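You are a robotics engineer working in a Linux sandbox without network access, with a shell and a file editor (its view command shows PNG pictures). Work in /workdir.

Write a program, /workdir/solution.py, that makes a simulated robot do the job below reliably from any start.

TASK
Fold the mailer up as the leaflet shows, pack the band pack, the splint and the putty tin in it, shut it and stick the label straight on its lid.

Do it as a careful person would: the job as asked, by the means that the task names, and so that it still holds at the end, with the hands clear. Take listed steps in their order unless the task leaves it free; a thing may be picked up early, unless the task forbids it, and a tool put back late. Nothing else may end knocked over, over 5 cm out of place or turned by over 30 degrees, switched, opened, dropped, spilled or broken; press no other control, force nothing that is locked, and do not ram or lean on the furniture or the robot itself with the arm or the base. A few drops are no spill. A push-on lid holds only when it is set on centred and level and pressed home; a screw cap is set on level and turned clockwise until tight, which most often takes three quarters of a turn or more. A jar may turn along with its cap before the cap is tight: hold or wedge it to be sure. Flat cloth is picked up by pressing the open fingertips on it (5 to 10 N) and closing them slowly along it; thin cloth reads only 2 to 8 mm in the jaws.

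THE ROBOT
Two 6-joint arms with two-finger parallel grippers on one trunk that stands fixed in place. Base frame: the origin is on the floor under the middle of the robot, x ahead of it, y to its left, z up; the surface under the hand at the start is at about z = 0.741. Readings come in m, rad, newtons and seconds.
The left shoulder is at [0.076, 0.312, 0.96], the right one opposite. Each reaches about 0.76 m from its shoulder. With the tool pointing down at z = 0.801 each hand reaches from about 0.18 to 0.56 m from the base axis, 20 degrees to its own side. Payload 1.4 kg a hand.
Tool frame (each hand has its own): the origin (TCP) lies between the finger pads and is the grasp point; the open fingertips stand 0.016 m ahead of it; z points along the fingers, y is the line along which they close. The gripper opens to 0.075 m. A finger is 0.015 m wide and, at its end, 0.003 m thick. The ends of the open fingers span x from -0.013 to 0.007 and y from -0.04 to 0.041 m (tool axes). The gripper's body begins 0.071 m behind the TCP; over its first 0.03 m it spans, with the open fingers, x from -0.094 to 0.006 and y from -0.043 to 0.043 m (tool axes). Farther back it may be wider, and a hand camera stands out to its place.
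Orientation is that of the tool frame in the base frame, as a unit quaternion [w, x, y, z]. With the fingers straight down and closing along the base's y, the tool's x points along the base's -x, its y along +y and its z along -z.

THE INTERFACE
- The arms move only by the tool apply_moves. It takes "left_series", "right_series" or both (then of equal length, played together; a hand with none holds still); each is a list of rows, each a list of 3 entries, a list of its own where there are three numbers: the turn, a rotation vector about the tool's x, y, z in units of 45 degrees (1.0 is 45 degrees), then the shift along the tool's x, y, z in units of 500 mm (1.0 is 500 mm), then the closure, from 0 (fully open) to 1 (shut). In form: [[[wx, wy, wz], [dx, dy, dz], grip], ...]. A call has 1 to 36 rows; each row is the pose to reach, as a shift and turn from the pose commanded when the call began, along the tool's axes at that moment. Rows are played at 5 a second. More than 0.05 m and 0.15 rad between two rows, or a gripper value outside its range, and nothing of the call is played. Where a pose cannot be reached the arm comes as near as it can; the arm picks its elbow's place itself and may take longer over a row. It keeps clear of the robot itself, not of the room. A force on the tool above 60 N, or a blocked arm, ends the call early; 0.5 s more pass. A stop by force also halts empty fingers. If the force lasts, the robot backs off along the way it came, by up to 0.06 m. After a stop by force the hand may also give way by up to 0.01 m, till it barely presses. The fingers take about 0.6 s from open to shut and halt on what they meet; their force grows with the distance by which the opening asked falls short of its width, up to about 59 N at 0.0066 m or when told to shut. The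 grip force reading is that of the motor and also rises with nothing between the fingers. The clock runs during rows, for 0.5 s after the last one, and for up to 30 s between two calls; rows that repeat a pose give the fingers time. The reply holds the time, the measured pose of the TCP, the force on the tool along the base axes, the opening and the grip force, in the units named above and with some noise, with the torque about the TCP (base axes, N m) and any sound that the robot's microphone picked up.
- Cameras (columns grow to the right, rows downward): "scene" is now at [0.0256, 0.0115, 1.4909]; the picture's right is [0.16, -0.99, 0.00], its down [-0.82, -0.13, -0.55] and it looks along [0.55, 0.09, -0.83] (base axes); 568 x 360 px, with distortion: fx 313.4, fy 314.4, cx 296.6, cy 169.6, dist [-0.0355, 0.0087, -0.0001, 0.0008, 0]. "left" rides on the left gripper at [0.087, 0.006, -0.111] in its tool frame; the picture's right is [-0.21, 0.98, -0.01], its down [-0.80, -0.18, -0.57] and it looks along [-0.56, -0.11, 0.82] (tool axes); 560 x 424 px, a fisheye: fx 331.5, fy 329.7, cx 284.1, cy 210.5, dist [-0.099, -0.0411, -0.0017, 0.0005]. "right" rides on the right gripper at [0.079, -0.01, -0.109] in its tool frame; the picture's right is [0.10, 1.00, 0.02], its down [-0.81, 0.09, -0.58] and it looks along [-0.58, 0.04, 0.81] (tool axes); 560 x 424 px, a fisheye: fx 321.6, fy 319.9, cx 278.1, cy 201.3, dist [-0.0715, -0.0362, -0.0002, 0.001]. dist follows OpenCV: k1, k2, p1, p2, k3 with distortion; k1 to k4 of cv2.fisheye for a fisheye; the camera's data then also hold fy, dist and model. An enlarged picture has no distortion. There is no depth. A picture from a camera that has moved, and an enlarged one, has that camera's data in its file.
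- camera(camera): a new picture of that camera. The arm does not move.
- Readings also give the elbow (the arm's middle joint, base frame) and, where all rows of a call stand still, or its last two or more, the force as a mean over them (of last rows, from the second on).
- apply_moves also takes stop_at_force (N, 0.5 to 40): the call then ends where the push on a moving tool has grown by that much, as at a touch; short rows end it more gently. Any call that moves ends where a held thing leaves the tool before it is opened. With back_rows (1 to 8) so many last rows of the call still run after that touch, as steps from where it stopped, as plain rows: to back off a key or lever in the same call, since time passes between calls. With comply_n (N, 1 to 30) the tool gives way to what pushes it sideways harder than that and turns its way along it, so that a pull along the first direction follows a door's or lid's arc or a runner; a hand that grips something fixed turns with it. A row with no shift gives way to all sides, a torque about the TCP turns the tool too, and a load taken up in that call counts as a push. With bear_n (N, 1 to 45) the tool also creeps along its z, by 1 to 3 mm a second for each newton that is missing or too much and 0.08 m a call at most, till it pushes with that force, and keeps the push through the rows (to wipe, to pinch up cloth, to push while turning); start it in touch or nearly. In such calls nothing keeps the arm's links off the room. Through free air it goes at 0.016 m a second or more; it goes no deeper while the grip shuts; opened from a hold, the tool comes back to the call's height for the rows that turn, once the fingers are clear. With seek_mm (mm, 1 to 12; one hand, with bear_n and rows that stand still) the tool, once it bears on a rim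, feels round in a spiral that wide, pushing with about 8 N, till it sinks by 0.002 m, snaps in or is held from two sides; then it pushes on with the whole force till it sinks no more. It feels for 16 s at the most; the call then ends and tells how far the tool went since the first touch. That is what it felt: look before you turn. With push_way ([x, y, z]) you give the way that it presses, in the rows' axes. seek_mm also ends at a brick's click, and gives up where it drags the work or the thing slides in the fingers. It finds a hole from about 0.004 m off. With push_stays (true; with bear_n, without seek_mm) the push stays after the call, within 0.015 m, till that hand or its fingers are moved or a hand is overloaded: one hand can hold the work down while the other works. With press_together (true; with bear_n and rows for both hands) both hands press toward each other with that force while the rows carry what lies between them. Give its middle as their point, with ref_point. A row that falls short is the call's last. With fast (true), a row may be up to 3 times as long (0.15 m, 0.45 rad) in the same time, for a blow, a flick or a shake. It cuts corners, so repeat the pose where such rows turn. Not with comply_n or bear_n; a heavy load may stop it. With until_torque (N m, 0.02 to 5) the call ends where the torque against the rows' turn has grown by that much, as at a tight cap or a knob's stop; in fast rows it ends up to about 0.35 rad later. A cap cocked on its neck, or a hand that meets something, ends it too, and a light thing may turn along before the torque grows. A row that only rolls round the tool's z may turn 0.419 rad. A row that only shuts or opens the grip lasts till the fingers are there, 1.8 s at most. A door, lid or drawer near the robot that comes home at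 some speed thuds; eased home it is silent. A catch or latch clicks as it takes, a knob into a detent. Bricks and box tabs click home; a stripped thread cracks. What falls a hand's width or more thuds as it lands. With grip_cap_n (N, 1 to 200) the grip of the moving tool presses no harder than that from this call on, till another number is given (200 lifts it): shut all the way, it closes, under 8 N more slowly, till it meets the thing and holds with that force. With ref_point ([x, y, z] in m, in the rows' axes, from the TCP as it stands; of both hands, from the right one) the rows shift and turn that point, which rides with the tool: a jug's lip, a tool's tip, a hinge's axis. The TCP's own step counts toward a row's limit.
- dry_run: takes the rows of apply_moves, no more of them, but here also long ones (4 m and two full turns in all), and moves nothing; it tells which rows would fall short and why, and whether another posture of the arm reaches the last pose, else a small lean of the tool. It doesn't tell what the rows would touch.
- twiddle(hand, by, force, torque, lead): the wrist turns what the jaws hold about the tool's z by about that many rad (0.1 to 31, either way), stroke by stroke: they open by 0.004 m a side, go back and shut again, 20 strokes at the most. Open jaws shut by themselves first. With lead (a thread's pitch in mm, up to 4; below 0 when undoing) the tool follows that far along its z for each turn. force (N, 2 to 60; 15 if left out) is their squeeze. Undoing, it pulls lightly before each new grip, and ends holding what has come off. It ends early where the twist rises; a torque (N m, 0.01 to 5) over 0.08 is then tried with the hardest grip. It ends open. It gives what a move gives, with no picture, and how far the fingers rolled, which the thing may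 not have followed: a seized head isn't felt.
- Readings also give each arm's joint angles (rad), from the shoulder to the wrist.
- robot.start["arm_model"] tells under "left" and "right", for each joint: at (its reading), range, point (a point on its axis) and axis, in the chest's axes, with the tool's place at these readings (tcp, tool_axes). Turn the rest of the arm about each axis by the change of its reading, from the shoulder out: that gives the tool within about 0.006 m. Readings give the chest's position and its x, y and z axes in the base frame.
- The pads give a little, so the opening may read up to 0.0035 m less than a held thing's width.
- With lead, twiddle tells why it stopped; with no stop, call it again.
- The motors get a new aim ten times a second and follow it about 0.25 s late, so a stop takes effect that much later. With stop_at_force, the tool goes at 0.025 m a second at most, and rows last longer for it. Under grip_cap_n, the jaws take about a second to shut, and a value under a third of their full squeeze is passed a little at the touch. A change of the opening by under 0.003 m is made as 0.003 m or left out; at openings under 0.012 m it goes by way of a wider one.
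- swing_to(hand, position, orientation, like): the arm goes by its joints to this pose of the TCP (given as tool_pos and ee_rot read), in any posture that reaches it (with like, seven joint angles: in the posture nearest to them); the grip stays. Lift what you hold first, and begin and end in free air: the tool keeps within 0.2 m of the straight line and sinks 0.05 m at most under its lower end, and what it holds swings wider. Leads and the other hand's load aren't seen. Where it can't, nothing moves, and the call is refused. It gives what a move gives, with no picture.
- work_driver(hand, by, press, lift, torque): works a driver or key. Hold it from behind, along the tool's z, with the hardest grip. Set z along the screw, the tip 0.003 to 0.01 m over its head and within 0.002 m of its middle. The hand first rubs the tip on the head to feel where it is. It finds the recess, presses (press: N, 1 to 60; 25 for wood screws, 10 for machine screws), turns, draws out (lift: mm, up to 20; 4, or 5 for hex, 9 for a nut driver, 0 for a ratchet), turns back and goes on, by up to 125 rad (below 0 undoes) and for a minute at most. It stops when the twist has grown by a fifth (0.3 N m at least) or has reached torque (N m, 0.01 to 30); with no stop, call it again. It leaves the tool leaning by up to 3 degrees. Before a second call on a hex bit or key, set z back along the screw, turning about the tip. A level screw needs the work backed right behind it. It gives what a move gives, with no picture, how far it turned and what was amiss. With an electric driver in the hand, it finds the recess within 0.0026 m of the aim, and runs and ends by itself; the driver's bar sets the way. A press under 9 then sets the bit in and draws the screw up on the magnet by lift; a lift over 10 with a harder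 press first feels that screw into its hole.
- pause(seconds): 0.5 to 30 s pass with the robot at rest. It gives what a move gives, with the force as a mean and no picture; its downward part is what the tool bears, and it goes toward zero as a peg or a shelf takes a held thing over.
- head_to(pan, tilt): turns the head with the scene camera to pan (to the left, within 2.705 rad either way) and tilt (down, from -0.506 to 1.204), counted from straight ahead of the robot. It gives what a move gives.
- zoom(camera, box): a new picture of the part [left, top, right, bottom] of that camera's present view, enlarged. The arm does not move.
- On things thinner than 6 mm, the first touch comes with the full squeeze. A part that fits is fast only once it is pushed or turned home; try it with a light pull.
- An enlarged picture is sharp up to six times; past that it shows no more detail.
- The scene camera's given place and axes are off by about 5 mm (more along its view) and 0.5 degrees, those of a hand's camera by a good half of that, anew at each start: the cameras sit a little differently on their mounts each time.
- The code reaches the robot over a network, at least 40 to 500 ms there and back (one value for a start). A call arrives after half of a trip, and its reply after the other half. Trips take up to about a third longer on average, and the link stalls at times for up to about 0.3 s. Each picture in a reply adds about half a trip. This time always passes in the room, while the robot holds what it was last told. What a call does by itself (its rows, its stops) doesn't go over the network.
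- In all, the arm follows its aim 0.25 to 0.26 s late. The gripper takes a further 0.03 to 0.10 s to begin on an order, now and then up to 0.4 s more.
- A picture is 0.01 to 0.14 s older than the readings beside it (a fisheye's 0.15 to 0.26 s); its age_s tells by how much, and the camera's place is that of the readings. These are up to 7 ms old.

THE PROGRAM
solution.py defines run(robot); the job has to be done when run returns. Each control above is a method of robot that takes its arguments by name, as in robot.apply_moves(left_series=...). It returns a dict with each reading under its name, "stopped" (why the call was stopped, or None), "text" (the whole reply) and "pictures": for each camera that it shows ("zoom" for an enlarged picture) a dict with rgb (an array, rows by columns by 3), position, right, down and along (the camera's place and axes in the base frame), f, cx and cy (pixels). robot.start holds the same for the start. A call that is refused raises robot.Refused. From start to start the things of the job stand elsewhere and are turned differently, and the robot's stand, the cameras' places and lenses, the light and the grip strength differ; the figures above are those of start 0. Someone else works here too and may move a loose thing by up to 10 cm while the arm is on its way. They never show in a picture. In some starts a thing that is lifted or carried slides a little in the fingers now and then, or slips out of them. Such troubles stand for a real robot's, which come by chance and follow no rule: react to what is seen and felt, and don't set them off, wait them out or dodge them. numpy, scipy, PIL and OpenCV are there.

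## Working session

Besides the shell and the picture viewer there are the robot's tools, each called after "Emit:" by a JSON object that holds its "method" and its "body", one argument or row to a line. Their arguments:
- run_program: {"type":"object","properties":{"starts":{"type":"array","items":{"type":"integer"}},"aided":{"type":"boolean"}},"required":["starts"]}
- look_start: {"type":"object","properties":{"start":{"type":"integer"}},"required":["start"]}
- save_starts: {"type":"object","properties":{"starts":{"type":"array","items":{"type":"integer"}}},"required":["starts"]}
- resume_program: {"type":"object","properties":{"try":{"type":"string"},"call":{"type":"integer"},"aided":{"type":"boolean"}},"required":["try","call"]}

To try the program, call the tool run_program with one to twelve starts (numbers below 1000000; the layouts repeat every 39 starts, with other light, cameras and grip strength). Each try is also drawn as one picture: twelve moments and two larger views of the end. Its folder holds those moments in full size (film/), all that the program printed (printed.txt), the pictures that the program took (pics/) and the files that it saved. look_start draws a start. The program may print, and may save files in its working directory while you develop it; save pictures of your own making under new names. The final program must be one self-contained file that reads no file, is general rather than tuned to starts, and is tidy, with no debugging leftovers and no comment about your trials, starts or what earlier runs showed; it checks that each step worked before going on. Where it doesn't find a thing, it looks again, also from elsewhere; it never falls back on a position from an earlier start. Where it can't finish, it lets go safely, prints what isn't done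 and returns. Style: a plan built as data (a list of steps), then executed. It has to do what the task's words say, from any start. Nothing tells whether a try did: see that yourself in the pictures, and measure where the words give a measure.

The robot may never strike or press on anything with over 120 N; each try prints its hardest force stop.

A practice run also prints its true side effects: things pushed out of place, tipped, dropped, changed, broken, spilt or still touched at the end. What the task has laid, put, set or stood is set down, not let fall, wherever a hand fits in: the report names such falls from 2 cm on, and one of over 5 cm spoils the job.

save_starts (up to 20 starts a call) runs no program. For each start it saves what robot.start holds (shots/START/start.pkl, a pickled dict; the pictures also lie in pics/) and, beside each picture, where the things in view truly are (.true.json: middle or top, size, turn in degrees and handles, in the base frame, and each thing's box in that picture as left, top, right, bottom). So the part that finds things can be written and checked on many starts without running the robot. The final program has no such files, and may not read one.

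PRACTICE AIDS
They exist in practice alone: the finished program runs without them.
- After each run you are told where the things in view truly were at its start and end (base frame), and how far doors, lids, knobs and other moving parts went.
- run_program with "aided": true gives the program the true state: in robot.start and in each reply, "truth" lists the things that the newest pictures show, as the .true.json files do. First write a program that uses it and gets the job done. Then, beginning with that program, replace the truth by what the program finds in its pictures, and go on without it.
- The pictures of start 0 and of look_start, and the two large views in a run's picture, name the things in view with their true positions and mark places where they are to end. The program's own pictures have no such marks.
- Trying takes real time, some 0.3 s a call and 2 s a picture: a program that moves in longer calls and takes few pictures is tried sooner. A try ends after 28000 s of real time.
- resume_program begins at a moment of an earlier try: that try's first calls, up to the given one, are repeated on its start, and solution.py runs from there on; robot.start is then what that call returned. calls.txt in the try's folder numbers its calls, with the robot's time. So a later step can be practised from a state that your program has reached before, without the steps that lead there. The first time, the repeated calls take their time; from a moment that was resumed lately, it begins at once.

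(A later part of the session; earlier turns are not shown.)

Emit:
{"method": "run_program", "body": {
  "starts": [12],
  "aided": true
}}

```text
start 12: the program ran to its end; ended at 94 s after 34 calls; force stops 0; side effects: kit box is still touched; picture: runs/007_start12/film.png
truly, at the start (base frame, m): mailer middle [0.45, 0.119, 0.736], turned -84.0 degrees; band pack middle [0.473, -0.23, 0.743], turned -16.0 degrees; mailer inside top [0.454, 0.119, 0.737], turned -84.0 degrees; splint middle [0.573, 0.466, 0.744], turned 74.0 degrees; putty tin middle [0.482, 0.424, 0.743], turned 27.0 degrees; label middle [0.66, -0.149, 0.809], turned -109.0 degrees; mailer right front ear middle [0.372, -0.017, 0.736], turned to -0.0 degrees (shut 90.0, open 0.0); mailer right wall top middle [0.468, -0.05, 0.736], turned to 0.0 degrees (shut 90.0, open 0.0); mailer right inner wall middle [0.472, -0.084, 0.736], turned to 0.0 degrees (shut 90.0, open 0.0); mailer right outer wall middle [0.464, -0.015, 0.736], turned to 0.0 degrees (shut 90.0, open 0.0); mailer front wall middle [0.358, 0.109, 0.736], turned to 0.0 degrees (shut 90.0, open 0.0); mailer right back ear middle [0.555, 0.002, 0.736], turned to 0.0 degrees (shut 90.0, open 0.0); mailer back wall middle [0.543, 0.129, 0.736], turned to -0.0 degrees (shut 90.0, open 0.0); mailer left front ear middle [0.346, 0.236, 0.736], turned to -0.0 degrees (shut 90.0, open 0.0); mailer left inner wall middle [0.429, 0.322, 0.736], turned to 0.0 degrees (shut 90.0, open 0.0); mailer right lid wing middle [0.647, 0.024, 0.736], turned to 0.0 degrees (shut 90.0, open 0.0)
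truly, at the end (base frame, m): mailer middle [0.451, 0.12, 0.736], turned -85.0 degrees; band pack middle [0.473, -0.23, 0.743], turned -16.0 degrees; mailer inside top [0.455, 0.121, 0.737], turned -85.0 degrees; splint middle [0.573, 0.466, 0.744], turned 74.0 degrees; putty tin middle [0.482, 0.424, 0.743], turned 27.0 degrees; label middle [0.66, -0.149, 0.809], turned -109.0 degrees; mailer right front ear middle [0.371, -0.015, 0.736], turned to 0.2 degrees (shut 90.0, open 0.0); mailer left outer wall middle [0.438, 0.255, 0.736], turned to 0.0 degrees (shut 90.0, open 0.0); mailer back wall middle [0.544, 0.129, 0.736], turned to -0.0 degrees (shut 90.0, open 0.0); mailer right outer wall middle [0.463, -0.014, 0.736], turned to -0.0 degrees (shut 90.0, open 0.0); mailer front wall middle [0.358, 0.112, 0.736], turned to 0.0 degrees (shut 90.0, open 0.0); mailer right wall top middle [0.467, -0.049, 0.736], turned to -0.0 degrees (shut 90.0, open 0.0); mailer left back ear middle [0.53, 0.256, 0.736], turned to 0.0 degrees (shut 90.0, open 0.0); mailer left wall top middle [0.435, 0.289, 0.736], turned to -0.0 degrees (shut 90.0, open 0.0); mailer left front ear middle [0.348, 0.239, 0.736], turned to -0.0 degrees (shut 90.0, open 0.0); mailer right inner wall middle [0.47, -0.083, 0.736], turned to 0.0 degrees (shut 90.0, open 0.0)
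truly, parts that move: mailer right front ear turns from 90 (shut) to 0 (open) degrees: -0 at the start, -0 to 0.2 on the way, 0.2 at the end; mailer right wall top turns from 90 (shut) to 0 (open) degrees: 0 at the start, 0 to 0 on the way, -0 at the end; mailer right inner wall turns from 90 (shut) to 0 (open) degrees: 0 at the start, 0 to 0 on the way, 0 at the end; mailer right outer wall turns from 90 (shut) to 0 (open) degrees: 0 at the start, 0 to 0 on the way, -0 at the end; mailer front wall turns from 90 (shut) to 0 (open) degrees: 0 at the start, 0 to 0 on the way, 0 at the end; mailer right back ear turns from 90 (shut) to 0 (open) degrees: 0 at the start, 0 to 0 on the way, 0 at the end; mailer back wall turns from 90 (shut) to 0 (open) degrees: -0 at the start, -0 to -0 on the way, -0 at the end; mailer left front ear turns from 90 (shut) to 0 (open) degrees: -0 at the start, -0 to -0 on the way, -0 at the end
```

```bash
cd /workdir; sh l.sh
```

```text
[10s] (168, -87, 8): r tip[168.  -87.1   9. ] err[ 0.  -0.1  1. ] F[ 0.8 -1.3  0.7]  M[450, 119, 736] -84 t0 |   
[11s] (168, -87, -2): r tip[168.1 -87.7   0.8] err[ 0.1 -0.7  2.8] F[ 1.9 -3.5  3.1]  M[450, 119, 736] -84 t0 |   
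[12s] (160, -87, -2): r tip[159.2 -85.4   1.8] err[-0.8  1.6  3.8] F[ 0.   1.4 -0.1]  M[450, 119, 736] -84 t0 |   
[13s] (155, -87, -2): r tip[156.9 -85.5   1. ] err[1.9 1.5 3. ] F[ 1.3 -1.7  1.6]  M[450, 119, 736] -84 t0 |   
[14s] (150, -87, -2): r tip[156.4 -85.7   1. ] err[6.4 1.3 3. ] F[ 4.1 -1.4  2.6]  M[450, 119, 736] -84 t0 |   
[15s] (146, -87, -1): r tip[155.5 -85.5   1.4] err[9.5 1.6 2.4] F[4.8 0.1 1.4]  M[450, 119, 736] -84 t0 |   
[16s] (146, -87, 4): r tip[154.3 -86.2   1.8] err[ 8.3  0.8 -2.2] F[3.1 1.5 1. ]  M[450, 120, 736] -84 t0 |   
[16s] (146, -87, 10): r tip[147.  -88.1   7.7] err[ 1.  -1.1 -2.3] F[-0.2  1.9 -2.1]  M[451, 120, 736] -85 t0 |   
[18s] (144, -87, 20): r tip[145.1 -86.7  17.7] err[ 1.1  0.3 -2.3] F[-0.6  0.7 -1. ]  M[451, 120, 736] -85 t0 |   
[20s] to 45: r tip[131.3 -89.   29.9] err[ 0.2 -2.  -2.7] F[-0.6  0.2 -0.4]  M[451, 120, 736] -85 t0 |   
[22s] back 10: r tip[143.1 -88.1   9.6] err[-0.3 -1.1  0.5] F[ 1.3 -0.7  1. ]  M[451, 120, 736] -85 t0 |   
[26s] to 70: r tip[116.  -90.8  39.1] err[ 0.9 -3.8 -3.8] F[ 0.5  0.1 -0.4]  M[451, 120, 736] -85 t0 |   
[29s] back 10: r tip[142.1 -87.7   9.7] err[-1.2 -0.7  0.6] F[-0.4 -0.7  1.4]  M[451, 120, 736] -85 t0 |   
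[33s] to 90: r tip[101.8 -89.1  44.5] err[ 1.8 -2.1 -1. ] F[-0.2  3.2 -1.1]  M[451, 120, 736] -85 t0 |   
[37s] back 30: r tip[137.5 -85.6  26. ] err[-0.6  1.4  2.5] F[ 0.4 -0.2  0.3]  M[451, 120, 736] -85 t0 |   
[41s] to 110: r tip[ 85.8 -87.6  45. ] err[ 0.8 -0.6  2.2] F[ 0.5 -1.8  0.3]  M[451, 120, 736] -85 t0 |   
[44s] back 50: r tip[126.7 -84.4  37.1] err[-1.6  2.6  1.9] F[0.4 0.1 0.8]  M[451, 120, 736] -85 t0 |   
[48s] to 130: r tip[ 73.2 -87.6  37.5] err[ 1.4 -0.5  2.3] F[ 1.1 -1.2  0.6]  M[451, 120, 736] -85 t0 |   
[52s] back 70: r tip[114.1 -86.2  40.6] err[-1.   0.8 -2.2] F[-0.1  1.8 -0.4]  M[451, 120, 736] -85 t0 |   
[56s] to 150: r tip[ 63.1 -87.6  26.2] err[ 1.2 -0.6  2.7] F[ 1.4 -1.4 -0.3]  M[451, 120, 736] -85 t0 |   
[60s] back 90: r tip[ 99.4 -87.4  43.3] err[-0.6 -0.4 -2.2] F[-0.9  1.7 -1.3]  M[451, 120, 736] -85 t0 |   
[64s] to 170: r tip[ 57.4 -87.9  11.2] err[ 0.7 -0.9  2. ] F[ 0.7 -1.8  2.5]  M[451, 120, 736] -85 t0 |   
[67s] back 110: r tip[ 84.5 -87.9  39.2] err[-0.5 -0.9 -3.7] F[-0.5  0.9 -3. ]  M[451, 120, 736] -85 t0 |   
[76s] wait: r tip[ 84.2 -88.2  38.8] err[-0.7 -1.2 -4.1] F[-0.3  1.2 -0.4]  M[451, 120, 736] -85 t0 |   
[85s] wait: r tip[ 84.3 -88.2  38.8] err[-0.6 -1.2 -4.1] F[-0.7  0.3 -1.2]  M[451, 120, 736] -85 t0 |   
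[94s] wait: r tip[ 84.3 -88.2  38.8] err[-0.6 -1.2 -4.1] F[-0.1  1.2 -0.7]  M[451, 120, 736] -85 t0 |   
```

View /workdir/tmp/m.jpg

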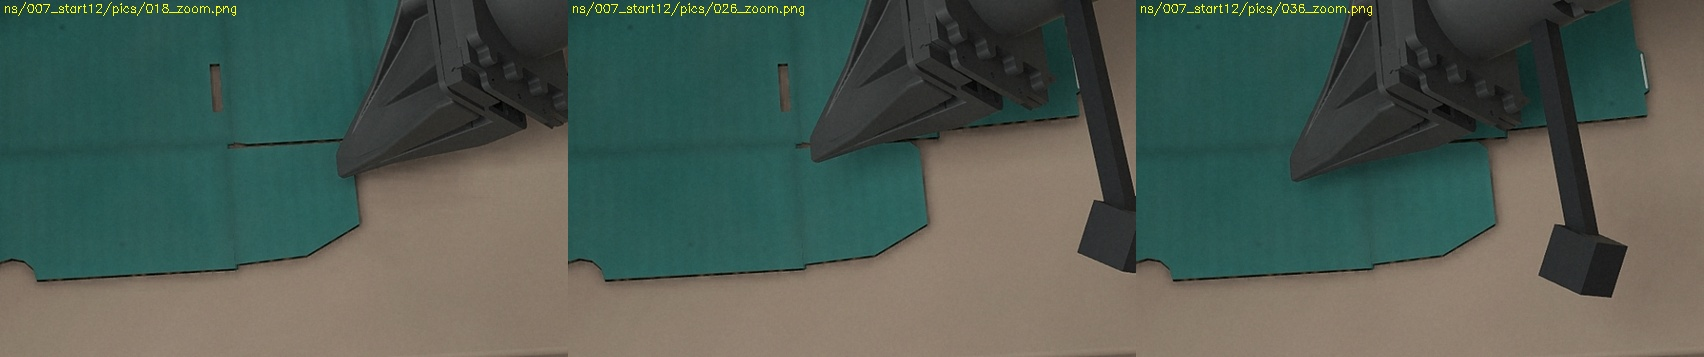

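```bash
cd /workdir; cat > exp/e3.py <<'E'
def now(rig,n):
    return ([t['now'] for t in rig.reply['truth'] if t['name']=='mailer '+n]+[0])[0]
def run(robot):
    rig=stored_rig(robot,12);M=true_mailer(robot.start)
    h='left'
    RL=axes([-0.3,0,-1],-EY)
    rig.swing('right',tip_at(M,[60,0,60],RL));rig.grip('right',0.2)
    rig.move({'right':[tip_at(M,[60,0,-10],axes(-EZ,-EY))]})
    def Rw(t): return axes([math.sin(t*DEG),0,-math.cos(t*DEG)],-EY)
    rig.swing(h,tip_at(M,[-168,-87,50],Rw(0)))
    def P(x,z,t,g):
        R=Rw(t);side=-np.sign(R[0,1])
        return tip_at(M,(-x,-87,z),R,np.array([0,side*(0.0375*(1-g)+0.003),0.016]))
    good=None
    for t,g in [(0,1),(15,1),(10,0.5),(25,0.5),(40,0.5),(55,0.5)]:
        log('tilt',t,'grip',g)
        rig.move({h:[(P(172,30,t,g),g),P(172,6,t,g)]})
        for p in [(170,-3),(158,-3),(150,-3),(150,4),(149,10),(147,18)]:
            rig.move({h:[P(*p,t,g)]},speed=0.04);state(rig,f'{p}',M,[h])
        if now(rig,'left front ear')>8: good=(t,g)
        shot(rig,apply(M,[-0.13,-0.08,0]),47)
        rig.move({h:[P(172,25,t,g)]});state(rig,'off',M,[h])
    if not good: return
    t,g=good
    rig.move({h:[(P(172,30,t,g),g),P(172,6,t,g)]})
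    rig.move({h:[P(*p,t,g) for p in [(170,-3),(158,-3),(150,-3),(150,4),(149,10),(147,18)]]},speed=0.03)
    def arc(a,r=44): return P(100+r*math.cos(a*DEG),1.5+r*math.sin(a*DEG),max(-30,min(t,90-a)),0)
    rig.move({h:[(arc(25),0)]},speed=0.02)
    prev=25
    for top in (45,70,90,110,130,150):
        rig.move({h:[arc(a) for a in range(prev,top+1,5)]},speed=0.06);state(rig,f'to {top}',M,[h])
        if top in (90,150): shot(rig,apply(M,[-0.13,-0.08,0]),47)
        prev=max(10,top-60)
        rig.move({h:[arc(a) for a in range(top,prev-1,-10)]},speed=0.06);state(rig,f'back {prev}',M,[h])
    for k in range(2):
        rig.wait(6);state(rig,'wait',M,[h])
E
sh b.sh e3
```

```text
(no output)
```

Emit:
{"method": "run_program", "body": {
  "starts": [12],
  "aided": true
}}

```text
start 12: the program ran to its end; ended at 61 s after 58 calls; force stops 0; side effects: kit box right side is still touched; picture: runs/008_start12/film.png
truly, at the start (base frame, m): mailer middle [0.45, 0.119, 0.736], turned -84.0 degrees; band pack middle [0.473, -0.23, 0.743], turned -16.0 degrees; mailer inside top [0.454, 0.119, 0.737], turned -84.0 degrees; splint middle [0.573, 0.466, 0.744], turned 74.0 degrees; putty tin middle [0.482, 0.424, 0.743], turned 27.0 degrees; label middle [0.66, -0.149, 0.809], turned -109.0 degrees; mailer right front ear middle [0.372, -0.017, 0.736], turned to -0.0 degrees (shut 90.0, open 0.0); mailer right wall top middle [0.468, -0.05, 0.736], turned to 0.0 degrees (shut 90.0, open 0.0); mailer right inner wall middle [0.472, -0.084, 0.736], turned to 0.0 degrees (shut 90.0, open 0.0); mailer right outer wall middle [0.464, -0.015, 0.736], turned to 0.0 degrees (shut 90.0, open 0.0); mailer front wall middle [0.358, 0.109, 0.736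], turned to 0.0 degrees (shut 90.0, open 0.0); mailer right back ear middle [0.555, 0.002, 0.736], turned to 0.0 degrees (shut 90.0, open 0.0); mailer back wall middle [0.543, 0.129, 0.736], turned to -0.0 degrees (shut 90.0, open 0.0); mailer left front ear middle [0.346, 0.236, 0.736], turned to -0.0 degrees (shut 90.0, open 0.0); mailer left inner wall middle [0.429, 0.322, 0.736], turned to 0.0 degrees (shut 90.0, open 0.0); mailer right lid wing middle [0.647, 0.024, 0.736], turned to 0.0 degrees (shut 90.0, open 0.0)
truly, at the end (base frame, m): mailer middle [0.448, 0.115, 0.736], turned -82.0 degrees; band pack middle [0.473, -0.23, 0.743], turned -16.0 degrees; mailer inside top [0.452, 0.115, 0.737], turned -82.0 degrees; splint middle [0.573, 0.466, 0.744], turned 74.0 degrees; putty tin middle [0.482, 0.424, 0.743], turned 27.0 degrees; label middle [0.66, -0.149, 0.809], turned -109.0 degrees; mailer right outer wall middle [0.466, -0.019, 0.736], turned to -0.0 degrees (shut 90.0, open 0.0); mailer left front ear middle [0.34, 0.229, 0.736], turned to 1.2 degrees (shut 90.0, open 0.0); mailer right front ear middle [0.374, -0.024, 0.736], turned to 0.4 degrees (shut 90.0, open 0.0); mailer left wall top middle [0.425, 0.283, 0.736], turned to -0.0 degrees (shut 90.0, open 0.0); mailer left inner wall middle [0.421, 0.317, 0.736], turned to -0.0 degrees (shut 90.0, open 0.0); mailer right wall top middle [0.47, -0.054, 0.736], turned to 0.0 degrees (shut 90.0, open 0.0); mailer left outer wall middle [0.43, 0.249, 0.736], turned to 0.0 degrees (shut 90.0, open 0.0); mailer front wall middle [0.356, 0.103, 0.736], turned to 0.0 degrees (shut 90.0, open 0.0); mailer right back ear middle [0.555, 0.001, 0.736], turned to 0.4 degrees (shut 90.0, open 0.0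); mailer right inner wall middle [0.475, -0.088, 0.736], turned to -0.0 degrees (shut 90.0, open 0.0)
truly, parts that move: mailer right front ear turns from 90 (shut) to 0 (open) degrees: -0 at the start, -0 to 0.4 on the way, 0.4 at the end; mailer right wall top turns from 90 (shut) to 0 (open) degrees: 0 at the start, 0 to 0 on the way, 0 at the end; mailer right inner wall turns from 90 (shut) to 0 (open) degrees: 0 at the start, 0 to 0 on the way, -0 at the end; mailer right outer wall turns from 90 (shut) to 0 (open) degrees: 0 at the start, 0 to 0 on the way, -0 at the end; mailer front wall turns from 90 (shut) to 0 (open) degrees: 0 at the start, 0 to 0 on the way, 0 at the end; mailer right back ear turns from 90 (shut) to 0 (open) degrees: 0 at the start, 0 to 0.4 on the way, 0.4 at the end; mailer back wall turns from 90 (shut) to 0 (open) degrees: -0 at the start, -0 to -0 on the way, -0 at the end; mailer left front ear turns from 90 (shut) to 0 (open) degrees: -0 at the start, -0 to 4.2 on the way, 1.2 at the end
```

```bash
cd /workdir; sh l.sh 4 0.8 | sed 's/tip\[[^]]*\]//'
```

```text
tilt 0 grip 1
[8s] (170, -3): l  err[-0.5  0.   3.9] F[-0.7 -1.3  2.9]  M[450, 119, 736] -84 t0 |   
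[10s] (158, -3): l  err[-10.4  -0.2   4.2] F[-3.6 -0.8  4.6]  M[450, 119, 736] -84 t0 |   
[11s] (150, -3): l  err[-10.7  -1.    4.1] F[-1.8 -1.9  1.4]  M[450, 118, 736] -84 t0 |   
[12s] (150, 4): l  err[-10.3  -2.4  -1.8] F[-1.5 -0.2 -0.6]  M[450, 118, 736] -84 t0 | Lfe=1  
[12s] (149, 10): l  err[-6.3 -1.8 -2.8] F[ 0.2  1.3 -1.4]  M[450, 117, 736] -84 t0 | Lfe=1  
[14s] (147, 18): l  err[-5.  -0.9 -1.8] F[ 0.   0.  -1.4]  M[450, 117, 736] -84 t0 | Lfe=1  
[15s] off: l  err[-2.   1.  -1.5] F[ 1.5  1.2 -1. ]  M[450, 117, 736] -84 t0 | Lfe=1  
tilt 15 grip 1
[18s] (170, -3): l  err[-1.3  1.3  3.6] F[-1.6  0.7  4.1]  M[450, 117, 736] -84 t0 | Lfe=1  
[19s] (158, -3): l  err[-12.    1.5   3.8] F[-5.2  0.5  6.7]  M[450, 117, 736] -84 t0 | Lfe=1  
[20s] (150, -3): l  err[-19.7   1.3   3.7] F[-6.7  0.8  9.9]  M[449, 117, 736] -84 t0 | Lfe=1  
[21s] (150, 4): l  err[-8.4 -0.9 -2. ] F[-0.   3.6 -1.6]  M[449, 117, 736] -83 t0 | Lfe=1  
[22s] (149, 10): l  err[-8.4 -2.4 -4.5] F[-1.3  0.4 -1.3]  M[449, 116, 736] -83 t0 | Lfe=4  
[23s] (147, 18): l  err[-5.7 -1.3 -3.9] F[ 0.2 -0.3 -1.3]  M[449, 116, 736] -83 t0 |   
[24s] off: l  err[-3.3 -2.2 -4.1] F[-0.4 -1.4  0.2]  M[449, 116, 736] -83 t0 |   
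tilt 10 grip 0.5
[27s] (170, -3): l  err[0.6 2.1 4. ] F[-1.3 -0.6  5.3]  M[449, 116, 736] -83 t0 |   
[28s] (158, -3): l  err[-10.4   2.2   3.3] F[-4.2  0.   9.1]  M[449, 116, 736] -83 t0 |   
[29s] (150, -3): l  err[-17.5   1.5   2.4] F[-6.2 -2.5  4.3]  M[449, 116, 736] -83 t0 |   
[30s] (150, 4): l  err[-6.9 -0.2 -2.7] F[-1.   0.1 -1.4]  M[449, 116, 736] -83 t0 |   
[31s] (149, 10): l  err[-6.  -1.4 -4.2] F[ 0.1  0.5 -1.2]  M[448, 116, 736] -83 t0 | Lfe=1  
[32s] (147, 18): l  err[-5.   0.  -3.7] F[-0.1 -0.8 -0.6]  M[448, 116, 736] -83 t0 | Lfe=1  
[34s] off: l  err[-1.1  0.2 -3. ] F[-0.   0.6 -1.9]  M[448, 116, 736] -83 t0 | Lfe=1  
tilt 25 grip 0.5
[36s] (170, -3): l  err[-1.1  1.1  3.7] F[-1.9  0.6  5. ]  M[448, 116, 736] -83 t0 | Lfe=1  
[38s] (158, -3): l  err[-11.2   1.4   3.8] F[-6.1 -0.8  5.9]  M[448, 116, 736] -83 t0 | Lfe=1  
[38s] (150, -3): l  err[-18.3   1.5   3.3] F[-6.9 -0.2  8.1]  M[448, 116, 736] -83 t0 | Lfe=1  
[39s] (150, 4): l  err[-5.4 -0.6 -1.1] F[-0.7  0.3 -1.2]  M[448, 116, 736] -83 t0 | Lfe=1  
[40s] (149, 10): l  err[-5.9 -1.4 -3.7] F[ 1.   2.3 -2. ]  M[448, 116, 736] -83 t0 | Lfe=1  
[41s] (147, 18): l  err[-5.  -0.9 -4.4] F[-0.3  0.2 -0.5]  M[448, 116, 736] -83 t0 | Lfe=1  
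[43s] off: l  err[-1.2 -0.7 -3.8] F[-0.3  1.5  0. ]  M[448, 116, 736] -83 t0 | Lfe=1  
tilt 40 grip 0.5
[46s] (170, -3): l  err[-1.   1.   3.8] F[-3.2  0.7  5.9]  M[448, 116, 736] -83 t0 | Lfe=1  
[47s] (158, -3): l  err[-10.6   1.8   4.2] F[-7.8  2.9  5.2]  M[448, 116, 736] -83 t0 | Lfe=1  
[48s] (150, -3): l  err[-13.6   3.6   3.9] F[-7.5  0.6  6.2]  M[448, 116, 736] -83 t0 | Lfe=1  
[49s] (150, 4): l  err[-7.1  0.8 -2. ] F[ 0.3  0.9 -1.6]  M[448, 116, 736] -83 t0 | Lfe=1  
[50s] (149, 10): l  err[-4.8 -0.4 -4.5] F[ 0.3  0.5 -0.8]  M[448, 115, 736] -83 t0 | Lfe=1  
[50s] (147, 18): l  err[-3.7  0.3 -4.3] F[-2.2  3.1 -1.8]  M[448, 115, 736] -83 t0 | Lfe=1  
[52s] off: l  err[-1.1 -1.9 -2.8] F[-0.   0.5 -1.2]  M[448, 115, 736] -83 t0 | Lfe=1  
tilt 55 grip 0.5
[55s] (170, -3): l  err[-1.8 -0.5  4.6] F[-2.1 -2.   2.8]  M[448, 115, 736] -83 t0 | Lfe=1  
[56s] (158, -3): l  err[-10.4   2.1   4.6] F[-6.4  0.2  4.4]  M[448, 115, 736] -83 t0 | Lfe=1  
[57s] (150, -3): l  err[-11.5   5.    4.7] F[-7.6  0.8  3.4]  M[448, 115, 736] -83 t0 | Lfe=1  
[58s] (150, 4): l  err[-5.4  0.  -1.9] F[-2.4  1.3 -0.4]  M[448, 115, 736] -83 t0 | Lfe=1  
[59s] (149, 10): l  err[-2.7 -1.1 -4.4] F[-1.6  2.3 -2.8]  M[448, 115, 736] -82 t0 | Lfe=1  
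[60s] (147, 18): l  err[-1.7 -0.2 -3.6] F[-1.2 -0.5 -2.1]  M[448, 115, 736] -82 t0 | Lfe=1  
[61s] off: l  err[2.1 2.4 1.6] F[ 1.8 -1.   0.7]  M[448, 115, 736] -82 t0 | Lfe=1  
```

View /workdir/tmp/m.jpg

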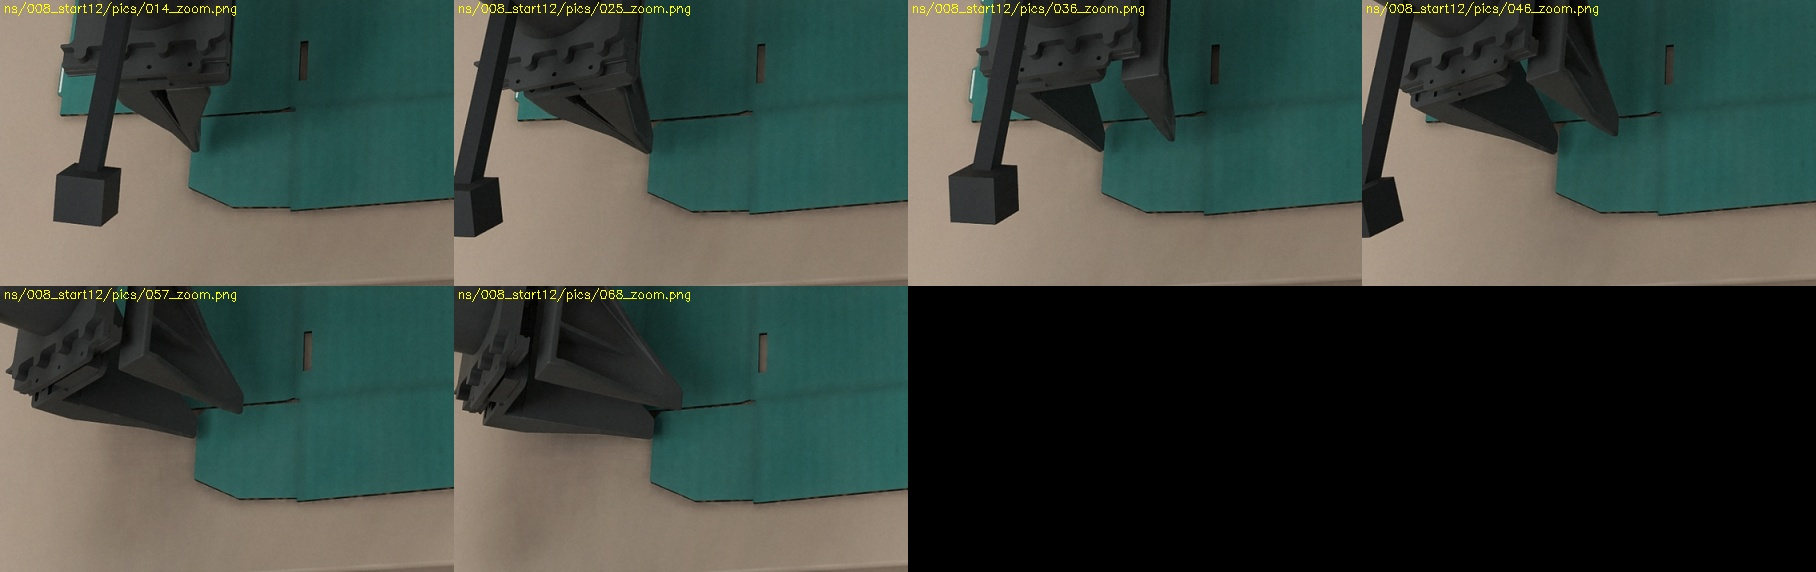

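```bash
cd /workdir; cat >> exp/dev.py <<'E'
STIFF=np.array([80,80,80,10,10,10.])
def pushing(rig,h,T,F,tip=TIP):
    q=solve_arm(h,T)[0];_,P,A=forward(h,q)
    tau=np.cross(A,apply(T,tip)-P)@np.asarray(F,float)
    return forward(h,q+tau/STIFF)[0]
def now(rig,n):
    return ([t['now'] for t in rig.reply['truth'] if t['name']=='mailer '+n]+[0])[0]
E
cat > exp/e3.py <<'E'
def run(robot):
    rig=stored_rig(robot,12);M=true_mailer(robot.start);Rm=M[:3,:3]
    h='left'
    RL=axes([-0.5,0,-1],-EY)
    rig.swing('right',tip_at(M,[30,-50,60],RL));rig.grip('right',1)
    H=tip_at(M,[30,-50,3],RL)
    rig.move({'right':[H,pushing(rig,'right',H,[0,0,-15])]})
    def Rw(t): return axes([math.sin(t*DEG),0,-math.cos(t*DEG)],-EY)
    rig.swing(h,tip_at(M,[-168,-87,50],Rw(0)))
    def P(x,z,t,g,f=0):
        R=Rw(t);side=-np.sign(R[0,1])
        return pushing(rig,h,tip_at(M,(-x,-87,z),R,np.array([0,side*(0.0375*(1-g)+0.003),0.016])),Rm@[f,0,0])
    good=None
    for t,g in [(0,1),(15,1),(25,0.5),(40,0.5),(55,0.5)]:
        log('tilt',t,'grip',g);M=true_mailer(rig.reply)
        rig.move({h:[(P(172,30,t,g),g),P(172,6,t,g)]})
        x=163 if g==1 else 160
        for p in [(x+5,-2,0),(x,-1,3),(x,-1,6),(x,4,6),(x,8,5),(x-1,13,4),(x-2,18,3)]:
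            rig.move({h:[P(*p[:2],t,g,p[2])]},speed=0.04);state(rig,f'{p}',M,[h])
        if now(rig,'left front ear')>8: good=(t,g)
        shot(rig,apply(M,[-0.13,-0.08,0]),47)
        rig.move({h:[P(172,25,t,g)]});state(rig,'off',M,[h])
    if not good: return
    t,g=good;M=true_mailer(rig.reply);x=163 if g==1 else 160
    rig.move({h:[(P(172,30,t,g),g),P(172,6,t,g)]})
    rig.move({h:[P(*p[:2],t,g,p[2]) for p in [(x+5,-2,0),(x,-1,3),(x,-1,6),(x,4,6),(x,8,5),(x-1,13,4),(x-2,18,3)]]},speed=0.03)
    def arc(a,r=44): return P(100+r*math.cos(a*DEG),1.5+r*math.sin(a*DEG),max(-30,min(50,100-a)),0)
    rig.move({h:[(arc(15),0)]},speed=0.02)
    prev=25
    for top in (45,70,90,110,130,150):
        rig.move({h:[arc(a) for a in range(prev,top+1,5)]},speed=0.06);state(rig,f'to {top}',M,[h])
        if top in (90,150): shot(rig,apply(M,[-0.13,-0.08,0]),47)
        prev=max(10,top-60)
        rig.move({h:[arc(a) for a in range(top,prev-1,-10)]},speed=0.06);state(rig,f'back {prev}',M,[h])
    for k in range(2):
        rig.wait(6);state(rig,'wait',M,[h])
E
sh b.sh e3
```

```text
(no output)
```

Emit:
{"method": "run_program", "body": {
  "starts": [12],
  "aided": true
}}

```text
start 12: the program ran to its end; ended at 60 s after 54 calls; force stops 0; side effects: kit box is still touched; picture: runs/009_start12/film.png
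truly, at the start (base frame, m): mailer middle [0.45, 0.119, 0.736], turned -84.0 degrees; band pack middle [0.473, -0.23, 0.743], turned -16.0 degrees; mailer inside top [0.454, 0.119, 0.737], turned -84.0 degrees; splint middle [0.573, 0.466, 0.744], turned 74.0 degrees; putty tin middle [0.482, 0.424, 0.743], turned 27.0 degrees; label middle [0.66, -0.149, 0.809], turned -109.0 degrees; mailer right front ear middle [0.372, -0.017, 0.736], turned to -0.0 degrees (shut 90.0, open 0.0); mailer right wall top middle [0.468, -0.05, 0.736], turned to 0.0 degrees (shut 90.0, open 0.0); mailer right inner wall middle [0.472, -0.084, 0.736], turned to 0.0 degrees (shut 90.0, open 0.0); mailer right outer wall middle [0.464, -0.015, 0.736], turned to 0.0 degrees (shut 90.0, open 0.0); mailer front wall middle [0.358, 0.109, 0.736], turned to 0.0 degrees (shut 90.0, open 0.0); mailer right back ear middle [0.555, 0.002, 0.736], turned to 0.0 degrees (shut 90.0, open 0.0); mailer back wall middle [0.543, 0.129, 0.736], turned to -0.0 degrees (shut 90.0, open 0.0); mailer left front ear middle [0.346, 0.236, 0.736], turned to -0.0 degrees (shut 90.0, open 0.0); mailer left inner wall middle [0.429, 0.322, 0.736], turned to 0.0 degrees (shut 90.0, open 0.0); mailer right lid wing middle [0.647, 0.024, 0.736], turned to 0.0 degrees (shut 90.0, open 0.0)
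truly, at the end (base frame, m): mailer middle [0.45, 0.119, 0.736], turned -84.0 degrees; band pack middle [0.473, -0.23, 0.743], turned -16.0 degrees; mailer inside top [0.454, 0.119, 0.737], turned -84.0 degrees; splint middle [0.573, 0.466, 0.744], turned 74.0 degrees; putty tin middle [0.482, 0.424, 0.743], turned 27.0 degrees; label middle [0.66, -0.149, 0.809], turned -109.0 degrees; mailer front wall middle [0.358, 0.109, 0.736], turned to 0.0 degrees (shut 90.0, open 0.0); mailer left front ear middle [0.346, 0.236, 0.736], turned to 0.8 degrees (shut 90.0, open 0.0); mailer right front ear middle [0.373, -0.018, 0.736], turned to 0.0 degrees (shut 90.0, open 0.0); mailer left wall top middle [0.432, 0.288, 0.736], turned to -0.0 degrees (shut 90.0, open 0.0); mailer left inner wall middle [0.429, 0.322, 0.736], turned to -0.0 degrees (shut 90.0, open 0.0); mailer left outer wall middle [0.436, 0.253, 0.736], turned to 0.0 degrees (shut 90.0, open 0.0); mailer right outer wall middle [0.465, -0.016, 0.736], turned to 0.0 degrees (shut 90.0, open 0.0); mailer right wall top middle [0.468, -0.05, 0.736], turned to -0.0 degrees (shut 90.0, open 0.0); mailer back wall middle [0.543, 0.129, 0.736], turned to -0.0 degrees (shut 90.0, open 0.0); mailer right back ear middle [0.555, 0.002, 0.736], turned to 0.0 degrees (shut 90.0, open 0.0)
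truly, parts that move: mailer right front ear turns from 90 (shut) to 0 (open) degrees: -0 at the start, -0 to -0 on the way, 0 at the end; mailer right wall top turns from 90 (shut) to 0 (open) degrees: 0 at the start, 0 to 0 on the way, -0 at the end; mailer right inner wall turns from 90 (shut) to 0 (open) degrees: 0 at the start, 0 to 0 on the way, -0 at the end; mailer right outer wall turns from 90 (shut) to 0 (open) degrees: 0 at the start, 0 to 0 on the way, 0 at the end; mailer front wall turns from 90 (shut) to 0 (open) degrees: 0 at the start, 0 to 0 on the way, 0 at the end; mailer right back ear turns from 90 (shut) to 0 (open) degrees: 0 at the start, 0 to 0 on the way, 0 at the end; mailer back wall turns from 90 (shut) to 0 (open) degrees: -0 at the start, -0 to -0 on the way, -0 at the end; mailer left front ear turns from 90 (shut) to 0 (open) degrees: -0 at the start, -0 to 9.4 on the way, 0.8 at the end
```

```bash
cd /workdir; sh l.sh 4 0.8 | sed 's/err\[[^]]*\]//'
```

```text
tilt 0 grip 1
[9s] (168, -2, 0): l tip[-166.4  -87.8    1.1]  F[-0.5 -0.4  4.1]  M[450, 119, 736] -84 t0 |   
[10s] (163, -1, 3): l tip[-158.1  -88.     1.1]  F[-4.3  2.1  0.6]  M[450, 119, 736] -84 t0 |   
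[12s] (163, -1, 6): l tip[-157.5  -88.1    1. ]  F[-5.2 -1.1  1.7]  M[450, 119, 736] -84 t0 |   
[12s] (163, 4, 6): l tip[-157.6  -88.1    2. ]  F[-5.3 -0.5 -0.8]  M[450, 119, 736] -84 t0 | Lfe=1  
[14s] (163, 8, 5): l tip[-157.5  -88.2    6.2]  F[-3.3 -0.5 -1.1]  M[450, 119, 736] -84 t0 | Lfe=5  
[14s] (162, 13, 4): l tip[-157.3  -88.3   10.5]  F[-3.8  2.6 -2.4]  M[450, 119, 736] -84 t0 | Lfe=9  
[15s] (161, 18, 3): l tip[-150.8  -87.1   16.1]  F[ 0.2 -0.4 -1.2]  M[450, 119, 736] -84 t0 |   
[17s] off: l tip[-167.4  -88.3   25.2]  F[ 1.7  2.  -0.9]  M[450, 119, 736] -84 t0 |   
tilt 15 grip 1
[20s] (168, -2, 0): l tip[-166.9  -87.4    1.1]  F[-1.9  0.1  1.9]  M[450, 119, 736] -84 t0 |   
[21s] (163, -1, 3): l tip[-158.   -88.     1.6]  F[-4.5 -0.7  0.7]  M[450, 119, 736] -84 t0 |   
[22s] (163, -1, 6): l tip[-157.4  -88.1    1.7]  F[-5.4 -0.8  0.8]  M[450, 119, 736] -84 t0 |   
[23s] (163, 4, 6): l tip[-157.2  -88.     3.3]  F[-4.5  0.6 -2.5]  M[450, 119, 736] -84 t0 | Lfe=1  
[24s] (163, 8, 5): l tip[-157.6  -88.2    6.9]  F[-4.   0.3 -1.2]  M[450, 119, 736] -84 t0 | Lfe=5  
[25s] (162, 13, 4): l tip[-151.2  -88.9   13.3]  F[-1.2  0.4 -0.4]  M[450, 119, 736] -84 t0 |   
[26s] (161, 18, 3): l tip[-145.2  -89.9   18.9]  F[-0.1 -0.5 -0.5]  M[450, 119, 736] -84 t0 |   
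[28s] off: l tip[-166.3  -88.6   23.8]  F[0.  1.2 0. ]  M[450, 119, 736] -84 t0 |   
tilt 25 grip 0.5
[30s] (165, -2, 0): l tip[-149.1  -86.6   10. ]  F[-4.   0.5  7.9]  M[450, 119, 736] -84 t0 |   
[32s] (160, -1, 3): l tip[-138.9  -87.9   11.1]  F[-4.6  1.2  0.7]  M[450, 119, 736] -84 t0 |   
[33s] (160, -1, 6): l tip[-138.1  -88.    11. ]  F[-6.9 -0.4  0.8]  M[450, 119, 736] -84 t0 |   
[34s] (160, 4, 6): l tip[-138.2  -88.6   11.7]  F[-5.7  0.7 -1. ]  M[450, 119, 736] -84 t0 |   
[35s] (160, 8, 5): l tip[-138.2  -88.5   16.7]  F[-5.6  1.6 -1.1]  M[450, 119, 736] -84 t0 | Lfe=6  
[36s] (159, 13, 4): l tip[-138.   -89.    20.2]  F[-2.4 -0.1 -0.2]  M[450, 119, 736] -84 t0 | Lfe=9  
[37s] (158, 18, 3): l tip[-131.9  -89.5   26.8]  F[-0.2 -0.9 -0.9]  M[450, 119, 736] -84 t0 |   
[38s] off: l tip[-152.3  -91.5   31.6]  F[-0.2 -0.4 -1.3]  M[450, 119, 736] -84 t0 |   
tilt 40 grip 0.5
[41s] (165, -2, 0): l tip[-152.   -87.    15.1]  F[-4.  -0.3  2.8]  M[450, 119, 736] -84 t0 |   
[42s] (160, -1, 3): l tip[-141.1  -88.3   17. ]  F[-5.4  0.9  1.2]  M[450, 119, 736] -84 t0 |   
[44s] (160, -1, 6): l tip[-140.4  -88.9   17.4]  F[-6.  -1.6  2.8]  M[450, 119, 736] -84 t0 |   
[44s] (160, 4, 6): l tip[-140.2  -88.8   18.3]  F[-7.7  2.1 -2.1]  M[450, 119, 736] -84 t0 |   
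[45s] (160, 8, 5): l tip[-134.6  -91.3   24.9]  F[-1.2  0.8 -1.7]  M[450, 119, 736] -84 t0 |   
[46s] (159, 13, 4): l tip[-131.1  -91.2   30.5]  F[ 0.1  0.2 -0.7]  M[450, 119, 736] -84 t0 |   
[47s] (158, 18, 3): l tip[-131.6  -92.    34.7]  F[-0.2  0.1  0.1]  M[450, 119, 736] -84 t0 |   
[49s] off: l tip[-153.2  -91.8   36.3]  F[ 0.2 -0.  -0.4]  M[450, 119, 736] -84 t0 |   
tilt 55 grip 0.5
[52s] (165, -2, 0): l tip[-156.4  -86.9   19.4]  F[-1.9 -0.9  1.5]  M[450, 119, 736] -84 t0 |   
[53s] (160, -1, 3): l tip[-145.2  -88.6   21.6]  F[-1.5 -1.3  0.6]  M[450, 119, 736] -84 t0 |   
[54s] (160, -1, 6): l tip[-144.9  -88.6   21.7]  F[-2.3 -2.   1.9]  M[450, 119, 736] -84 t0 |   
[55s] (160, 4, 6): l tip[-144.8  -88.5   21.9]  F[-4.6 -0.5 -1.3]  M[450, 119, 736] -84 t0 |   
[56s] (160, 8, 5): l tip[-144.5  -88.4   25.8]  F[-2.8  0.6 -1.1]  M[450, 119, 736] -84 t0 | Lfe=4  
[57s] (159, 13, 4): l tip[-142.1  -91.8   30.7]  F[-1.2  0.7 -1. ]  M[450, 119, 736] -84 t0 | Lfe=1  
[58s] (158, 18, 3): l tip[-139.8  -92.6   36.8]  F[ 1.2 -2.9  0.3]  M[450, 119, 736] -84 t0 | Lfe=1  
[59s] off: l tip[-158.8  -90.5   40.9]  F[ 0.4 -0.9 -1.5]  M[450, 119, 736] -84 t0 | Lfe=1  
```

```bash
cd /workdir; cat > tools/top.py <<'E'
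import sys,pickle,json; sys.path[:0]=['src','tools']
from core import *; from mont import mont
ims=[]
for st in map(int,sys.argv[1:]):
    s=pickle.load(open(f'shots/{st}/start.pkl','rb'));v=View(s['pictures']['scene'])
    z=json.load(open(f'shots/{st}/pics/000_scene.true.json'))['things'][0]['foot_top_z'][0]
    Y,X=np.meshgrid(np.arange(0.7,-0.7,-0.0025),np.arange(1.0,0.1,-0.0025))
    im=sample(v.rgb,v.project(np.stack([X,Y,0*X+z],-1)))[...,::-1].copy()
    for x in np.arange(0.2,1,0.1):
        r=int(round((1-x)/0.0025));im[r,::4]=255;cv2.putText(im,'%.1f'%x,(2,r),0,0.4,(0,255,255))
    for y in np.arange(-0.6,0.7,0.2):
        r=int(round((.7-y)/0.0025));im[::4,r]=255;cv2.putText(im,'%.1f'%y,(r,12),0,0.4,(0,255,255))
    cv2.putText(im,str(st),(500,40),0,0.8,(0,0,255),2)
    ims.append(im)
mont(ims,'tmp/m.jpg',3)
E
python3 tools/top.py 12 0 25 23 36 8
```

```text
(no output)
```

View /workdir/tmp/m.jpg

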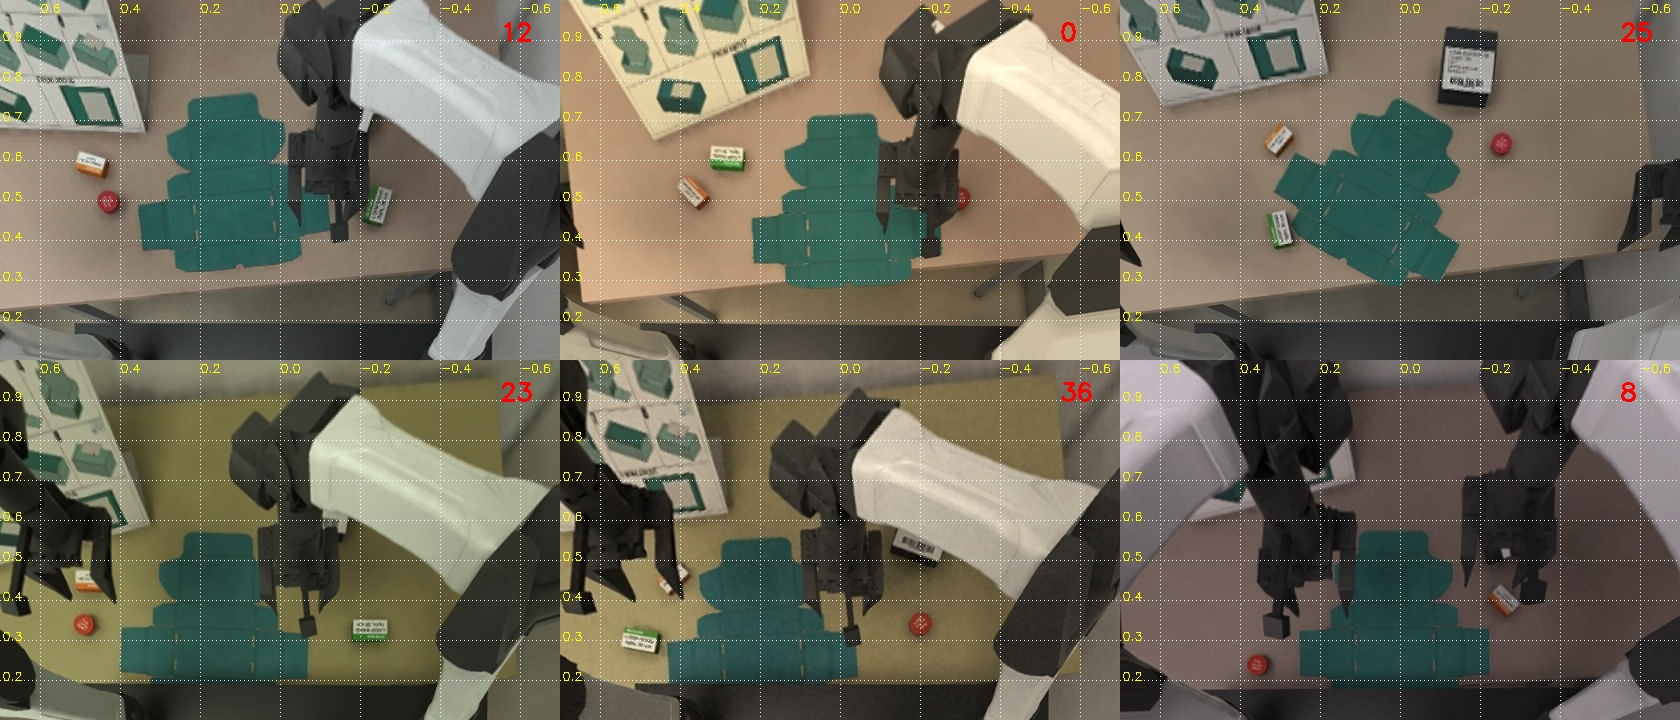

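```bash
cd /workdir; cat > exp/e4.py <<'E'
def run(robot):
    rig=stored_rig(robot,12);M=true_mailer(robot.start);Rm=M[:3,:3]
    RR=axes([-0.5,0,-1],-EY);RL=axes([0.3,0,-1],-EY)
    Hr=lambda M,z=3:tip_at(M,[70,0,z],RR)
    Hl=lambda M,z=3:tip_at(M,[-70,0,z],RL)
    rig.swing('right',Hr(M,50));rig.swing('left',Hl(M,50))
    rig.move({'right':[(Hr(M,10),1)],'left':[(Hl(M,10),1)]})
    M2=M@pose(None,[0.06,-0.11,0])
    rig.move({'right':[pushing(rig,'right',Hr(m),[0,0,-4]) for m in (M,M2)],'left':[pushing(rig,'left',Hl(m),[0,0,-4]) for m in (M,M2)]},speed=0.06)
    state(rig,'dragged',M2);log(M2[:3,3]*1000)
    rig.move({'right':[Hr(M2,40)],'left':[Hl(M2,40)]})
    M=true_mailer(rig.reply);Rm=M[:3,:3]
    h='left'
    H=tip_at(M,[40,20,3],RR)
    rig.move({'right':[tip_at(M,[40,20,20],RR),H,pushing(rig,'right',H,[0,0,-15])]})
    def Rw(t): return axes([math.sin(t*DEG),0,-math.cos(t*DEG)],-EY)
    def arc(a,r=42): return tip_at(M,(-100-r*math.cos(a*DEG),-87,1.5+r*math.sin(a*DEG)),Rw(max(-10,min(50,130-a))))
    rig.move({h:[arc(30,85),arc(-20,80),arc(-30)]})
    prev=-30
    for top in (0,15,30,50,70,90,110,130,150,165):
        rig.move({h:[arc(a) for a in np.linspace(prev,top,8)]},speed=0.08);state(rig,f'to {top}',M,[h])
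        if top in (30,90,150): shot(rig,apply(M,[-0.1,-0.08,0]),47)
        prev=max(-30,top-90)
        rig.move({h:[arc(a) for a in np.linspace(top,prev,8)]},speed=0.08);state(rig,f'back {prev}',M,[h])
    for k in range(2):
        rig.wait(6);state(rig,'wait',M,[h])
    shot(rig,apply(M,[-0.1,-0.08,0]),47)
E
sh b.sh e4
```

```text
(no output)
```

Emit:
{"method": "run_program", "body": {
  "starts": [12],
  "aided": true
}}

```text
start 12: the program ran to its end; ended at 85 s after 33 calls; force stops 1, the hardest at 60 N; side effects: the hand isn't clear of kit box; picture: runs/010_start12/film.png
truly, at the start (base frame, m): mailer middle [0.45, 0.119, 0.736], turned -84.0 degrees; band pack middle [0.473, -0.23, 0.743], turned -16.0 degrees; mailer inside top [0.454, 0.119, 0.737], turned -84.0 degrees; splint middle [0.573, 0.466, 0.744], turned 74.0 degrees; putty tin middle [0.482, 0.424, 0.743], turned 27.0 degrees; label middle [0.66, -0.149, 0.809], turned -109.0 degrees; mailer right front ear middle [0.372, -0.017, 0.736], turned to -0.0 degrees (shut 90.0, open 0.0); mailer right wall top middle [0.468, -0.05, 0.736], turned to 0.0 degrees (shut 90.0, open 0.0); mailer right inner wall middle [0.472, -0.084, 0.736], turned to 0.0 degrees (shut 90.0, open 0.0); mailer right outer wall middle [0.464, -0.015, 0.736], turned to 0.0 degrees (shut 90.0, open 0.0); mailer front wall middle [0.358, 0.109, 0.736], turned to 0.0 degrees (shut 90.0, open 0.0); mailer right back ear middle [0.555, 0.002, 0.736], turned to 0.0 degrees (shut 90.0, open 0.0); mailer back wall middle [0.543, 0.129, 0.736], turned to -0.0 degrees (shut 90.0, open 0.0); mailer left front ear middle [0.346, 0.236, 0.736], turned to -0.0 degrees (shut 90.0, open 0.0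); mailer left inner wall middle [0.429, 0.322, 0.736], turned to 0.0 degrees (shut 90.0, open 0.0); mailer right lid wing middle [0.647, 0.024, 0.736], turned to 0.0 degrees (shut 90.0, open 0.0)
truly, at the end (base frame, m): mailer middle [0.399, 0.049, 0.736], turned -78.0 degrees; band pack middle [0.473, -0.23, 0.743], turned -16.0 degrees; mailer inside top [0.403, 0.05, 0.737], turned -78.0 degrees; splint middle [0.573, 0.466, 0.744], turned 74.0 degrees; putty tin middle [0.482, 0.424, 0.743], turned 27.0 degrees; label middle [0.66, -0.149, 0.809], turned -109.0 degrees; mailer left front ear middle [0.283, 0.155, 0.736], turned to -0.0 degrees (shut 90.0, open 0.0); mailer back wall middle [0.49, 0.068, 0.736], turned to -0.0 degrees (shut 90.0, open 0.0); mailer left wall top middle [0.364, 0.215, 0.736], turned to 0.0 degrees (shut 90.0, open 0.0); mailer left outer wall middle [0.371, 0.181, 0.736], turned to 0.0 degrees (shut 90.0, open 0.0); mailer left inner wall middle [0.357, 0.249, 0.736], turned to 0.0 degrees (shut 90.0, open 0.0); mailer right outer wall middle [0.427, -0.083, 0.736], turned to -0.0 degrees (shut 90.0, open 0.0); mailer front wall middle [0.308, 0.03, 0.736], turned to 0.0 degrees (shut 90.0, open 0.0); mailer right back ear middle [0.515, -0.057, 0.736], turned to 0.0 degrees (shut 90.0, open 0.0); mailer right wall top middle [0.434, -0.118, 0.736], turned to 0.0 degrees (shut 90.0, open 0.0); mailer right front ear middle [0.335, -0.095, 0.736], turned to 0.0 degrees (shut 90.0, open 0.0)
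truly, parts that move: mailer right front ear turns from 90 (shut) to 0 (open) degrees: -0 at the start, -0 to -0 on the way, 0 at the end; mailer right wall top turns from 90 (shut) to 0 (open) degrees: 0 at the start, 0 to 0 on the way, 0 at the end; mailer right inner wall turns from 90 (shut) to 0 (open) degrees: 0 at the start, 0 to 0 on the way, -0 at the end; mailer right outer wall turns from 90 (shut) to 0 (open) degrees: 0 at the start, 0 to 0 on the way, -0 at the end; mailer front wall turns from 90 (shut) to 0 (open) degrees: 0 at the start, 0 to 0 on the way, 0 at the end; mailer right back ear turns from 90 (shut) to 0 (open) degrees: 0 at the start, 0 to 0 on the way, 0 at the end; mailer back wall turns from 90 (shut) to 0 (open) degrees: -0 at the start, -0 to -0 on the way, -0 at the end; mailer left front ear turns from 90 (shut) to 0 (open) degrees: -0 at the start, -0 to -0 on the way, -0 at the end
```

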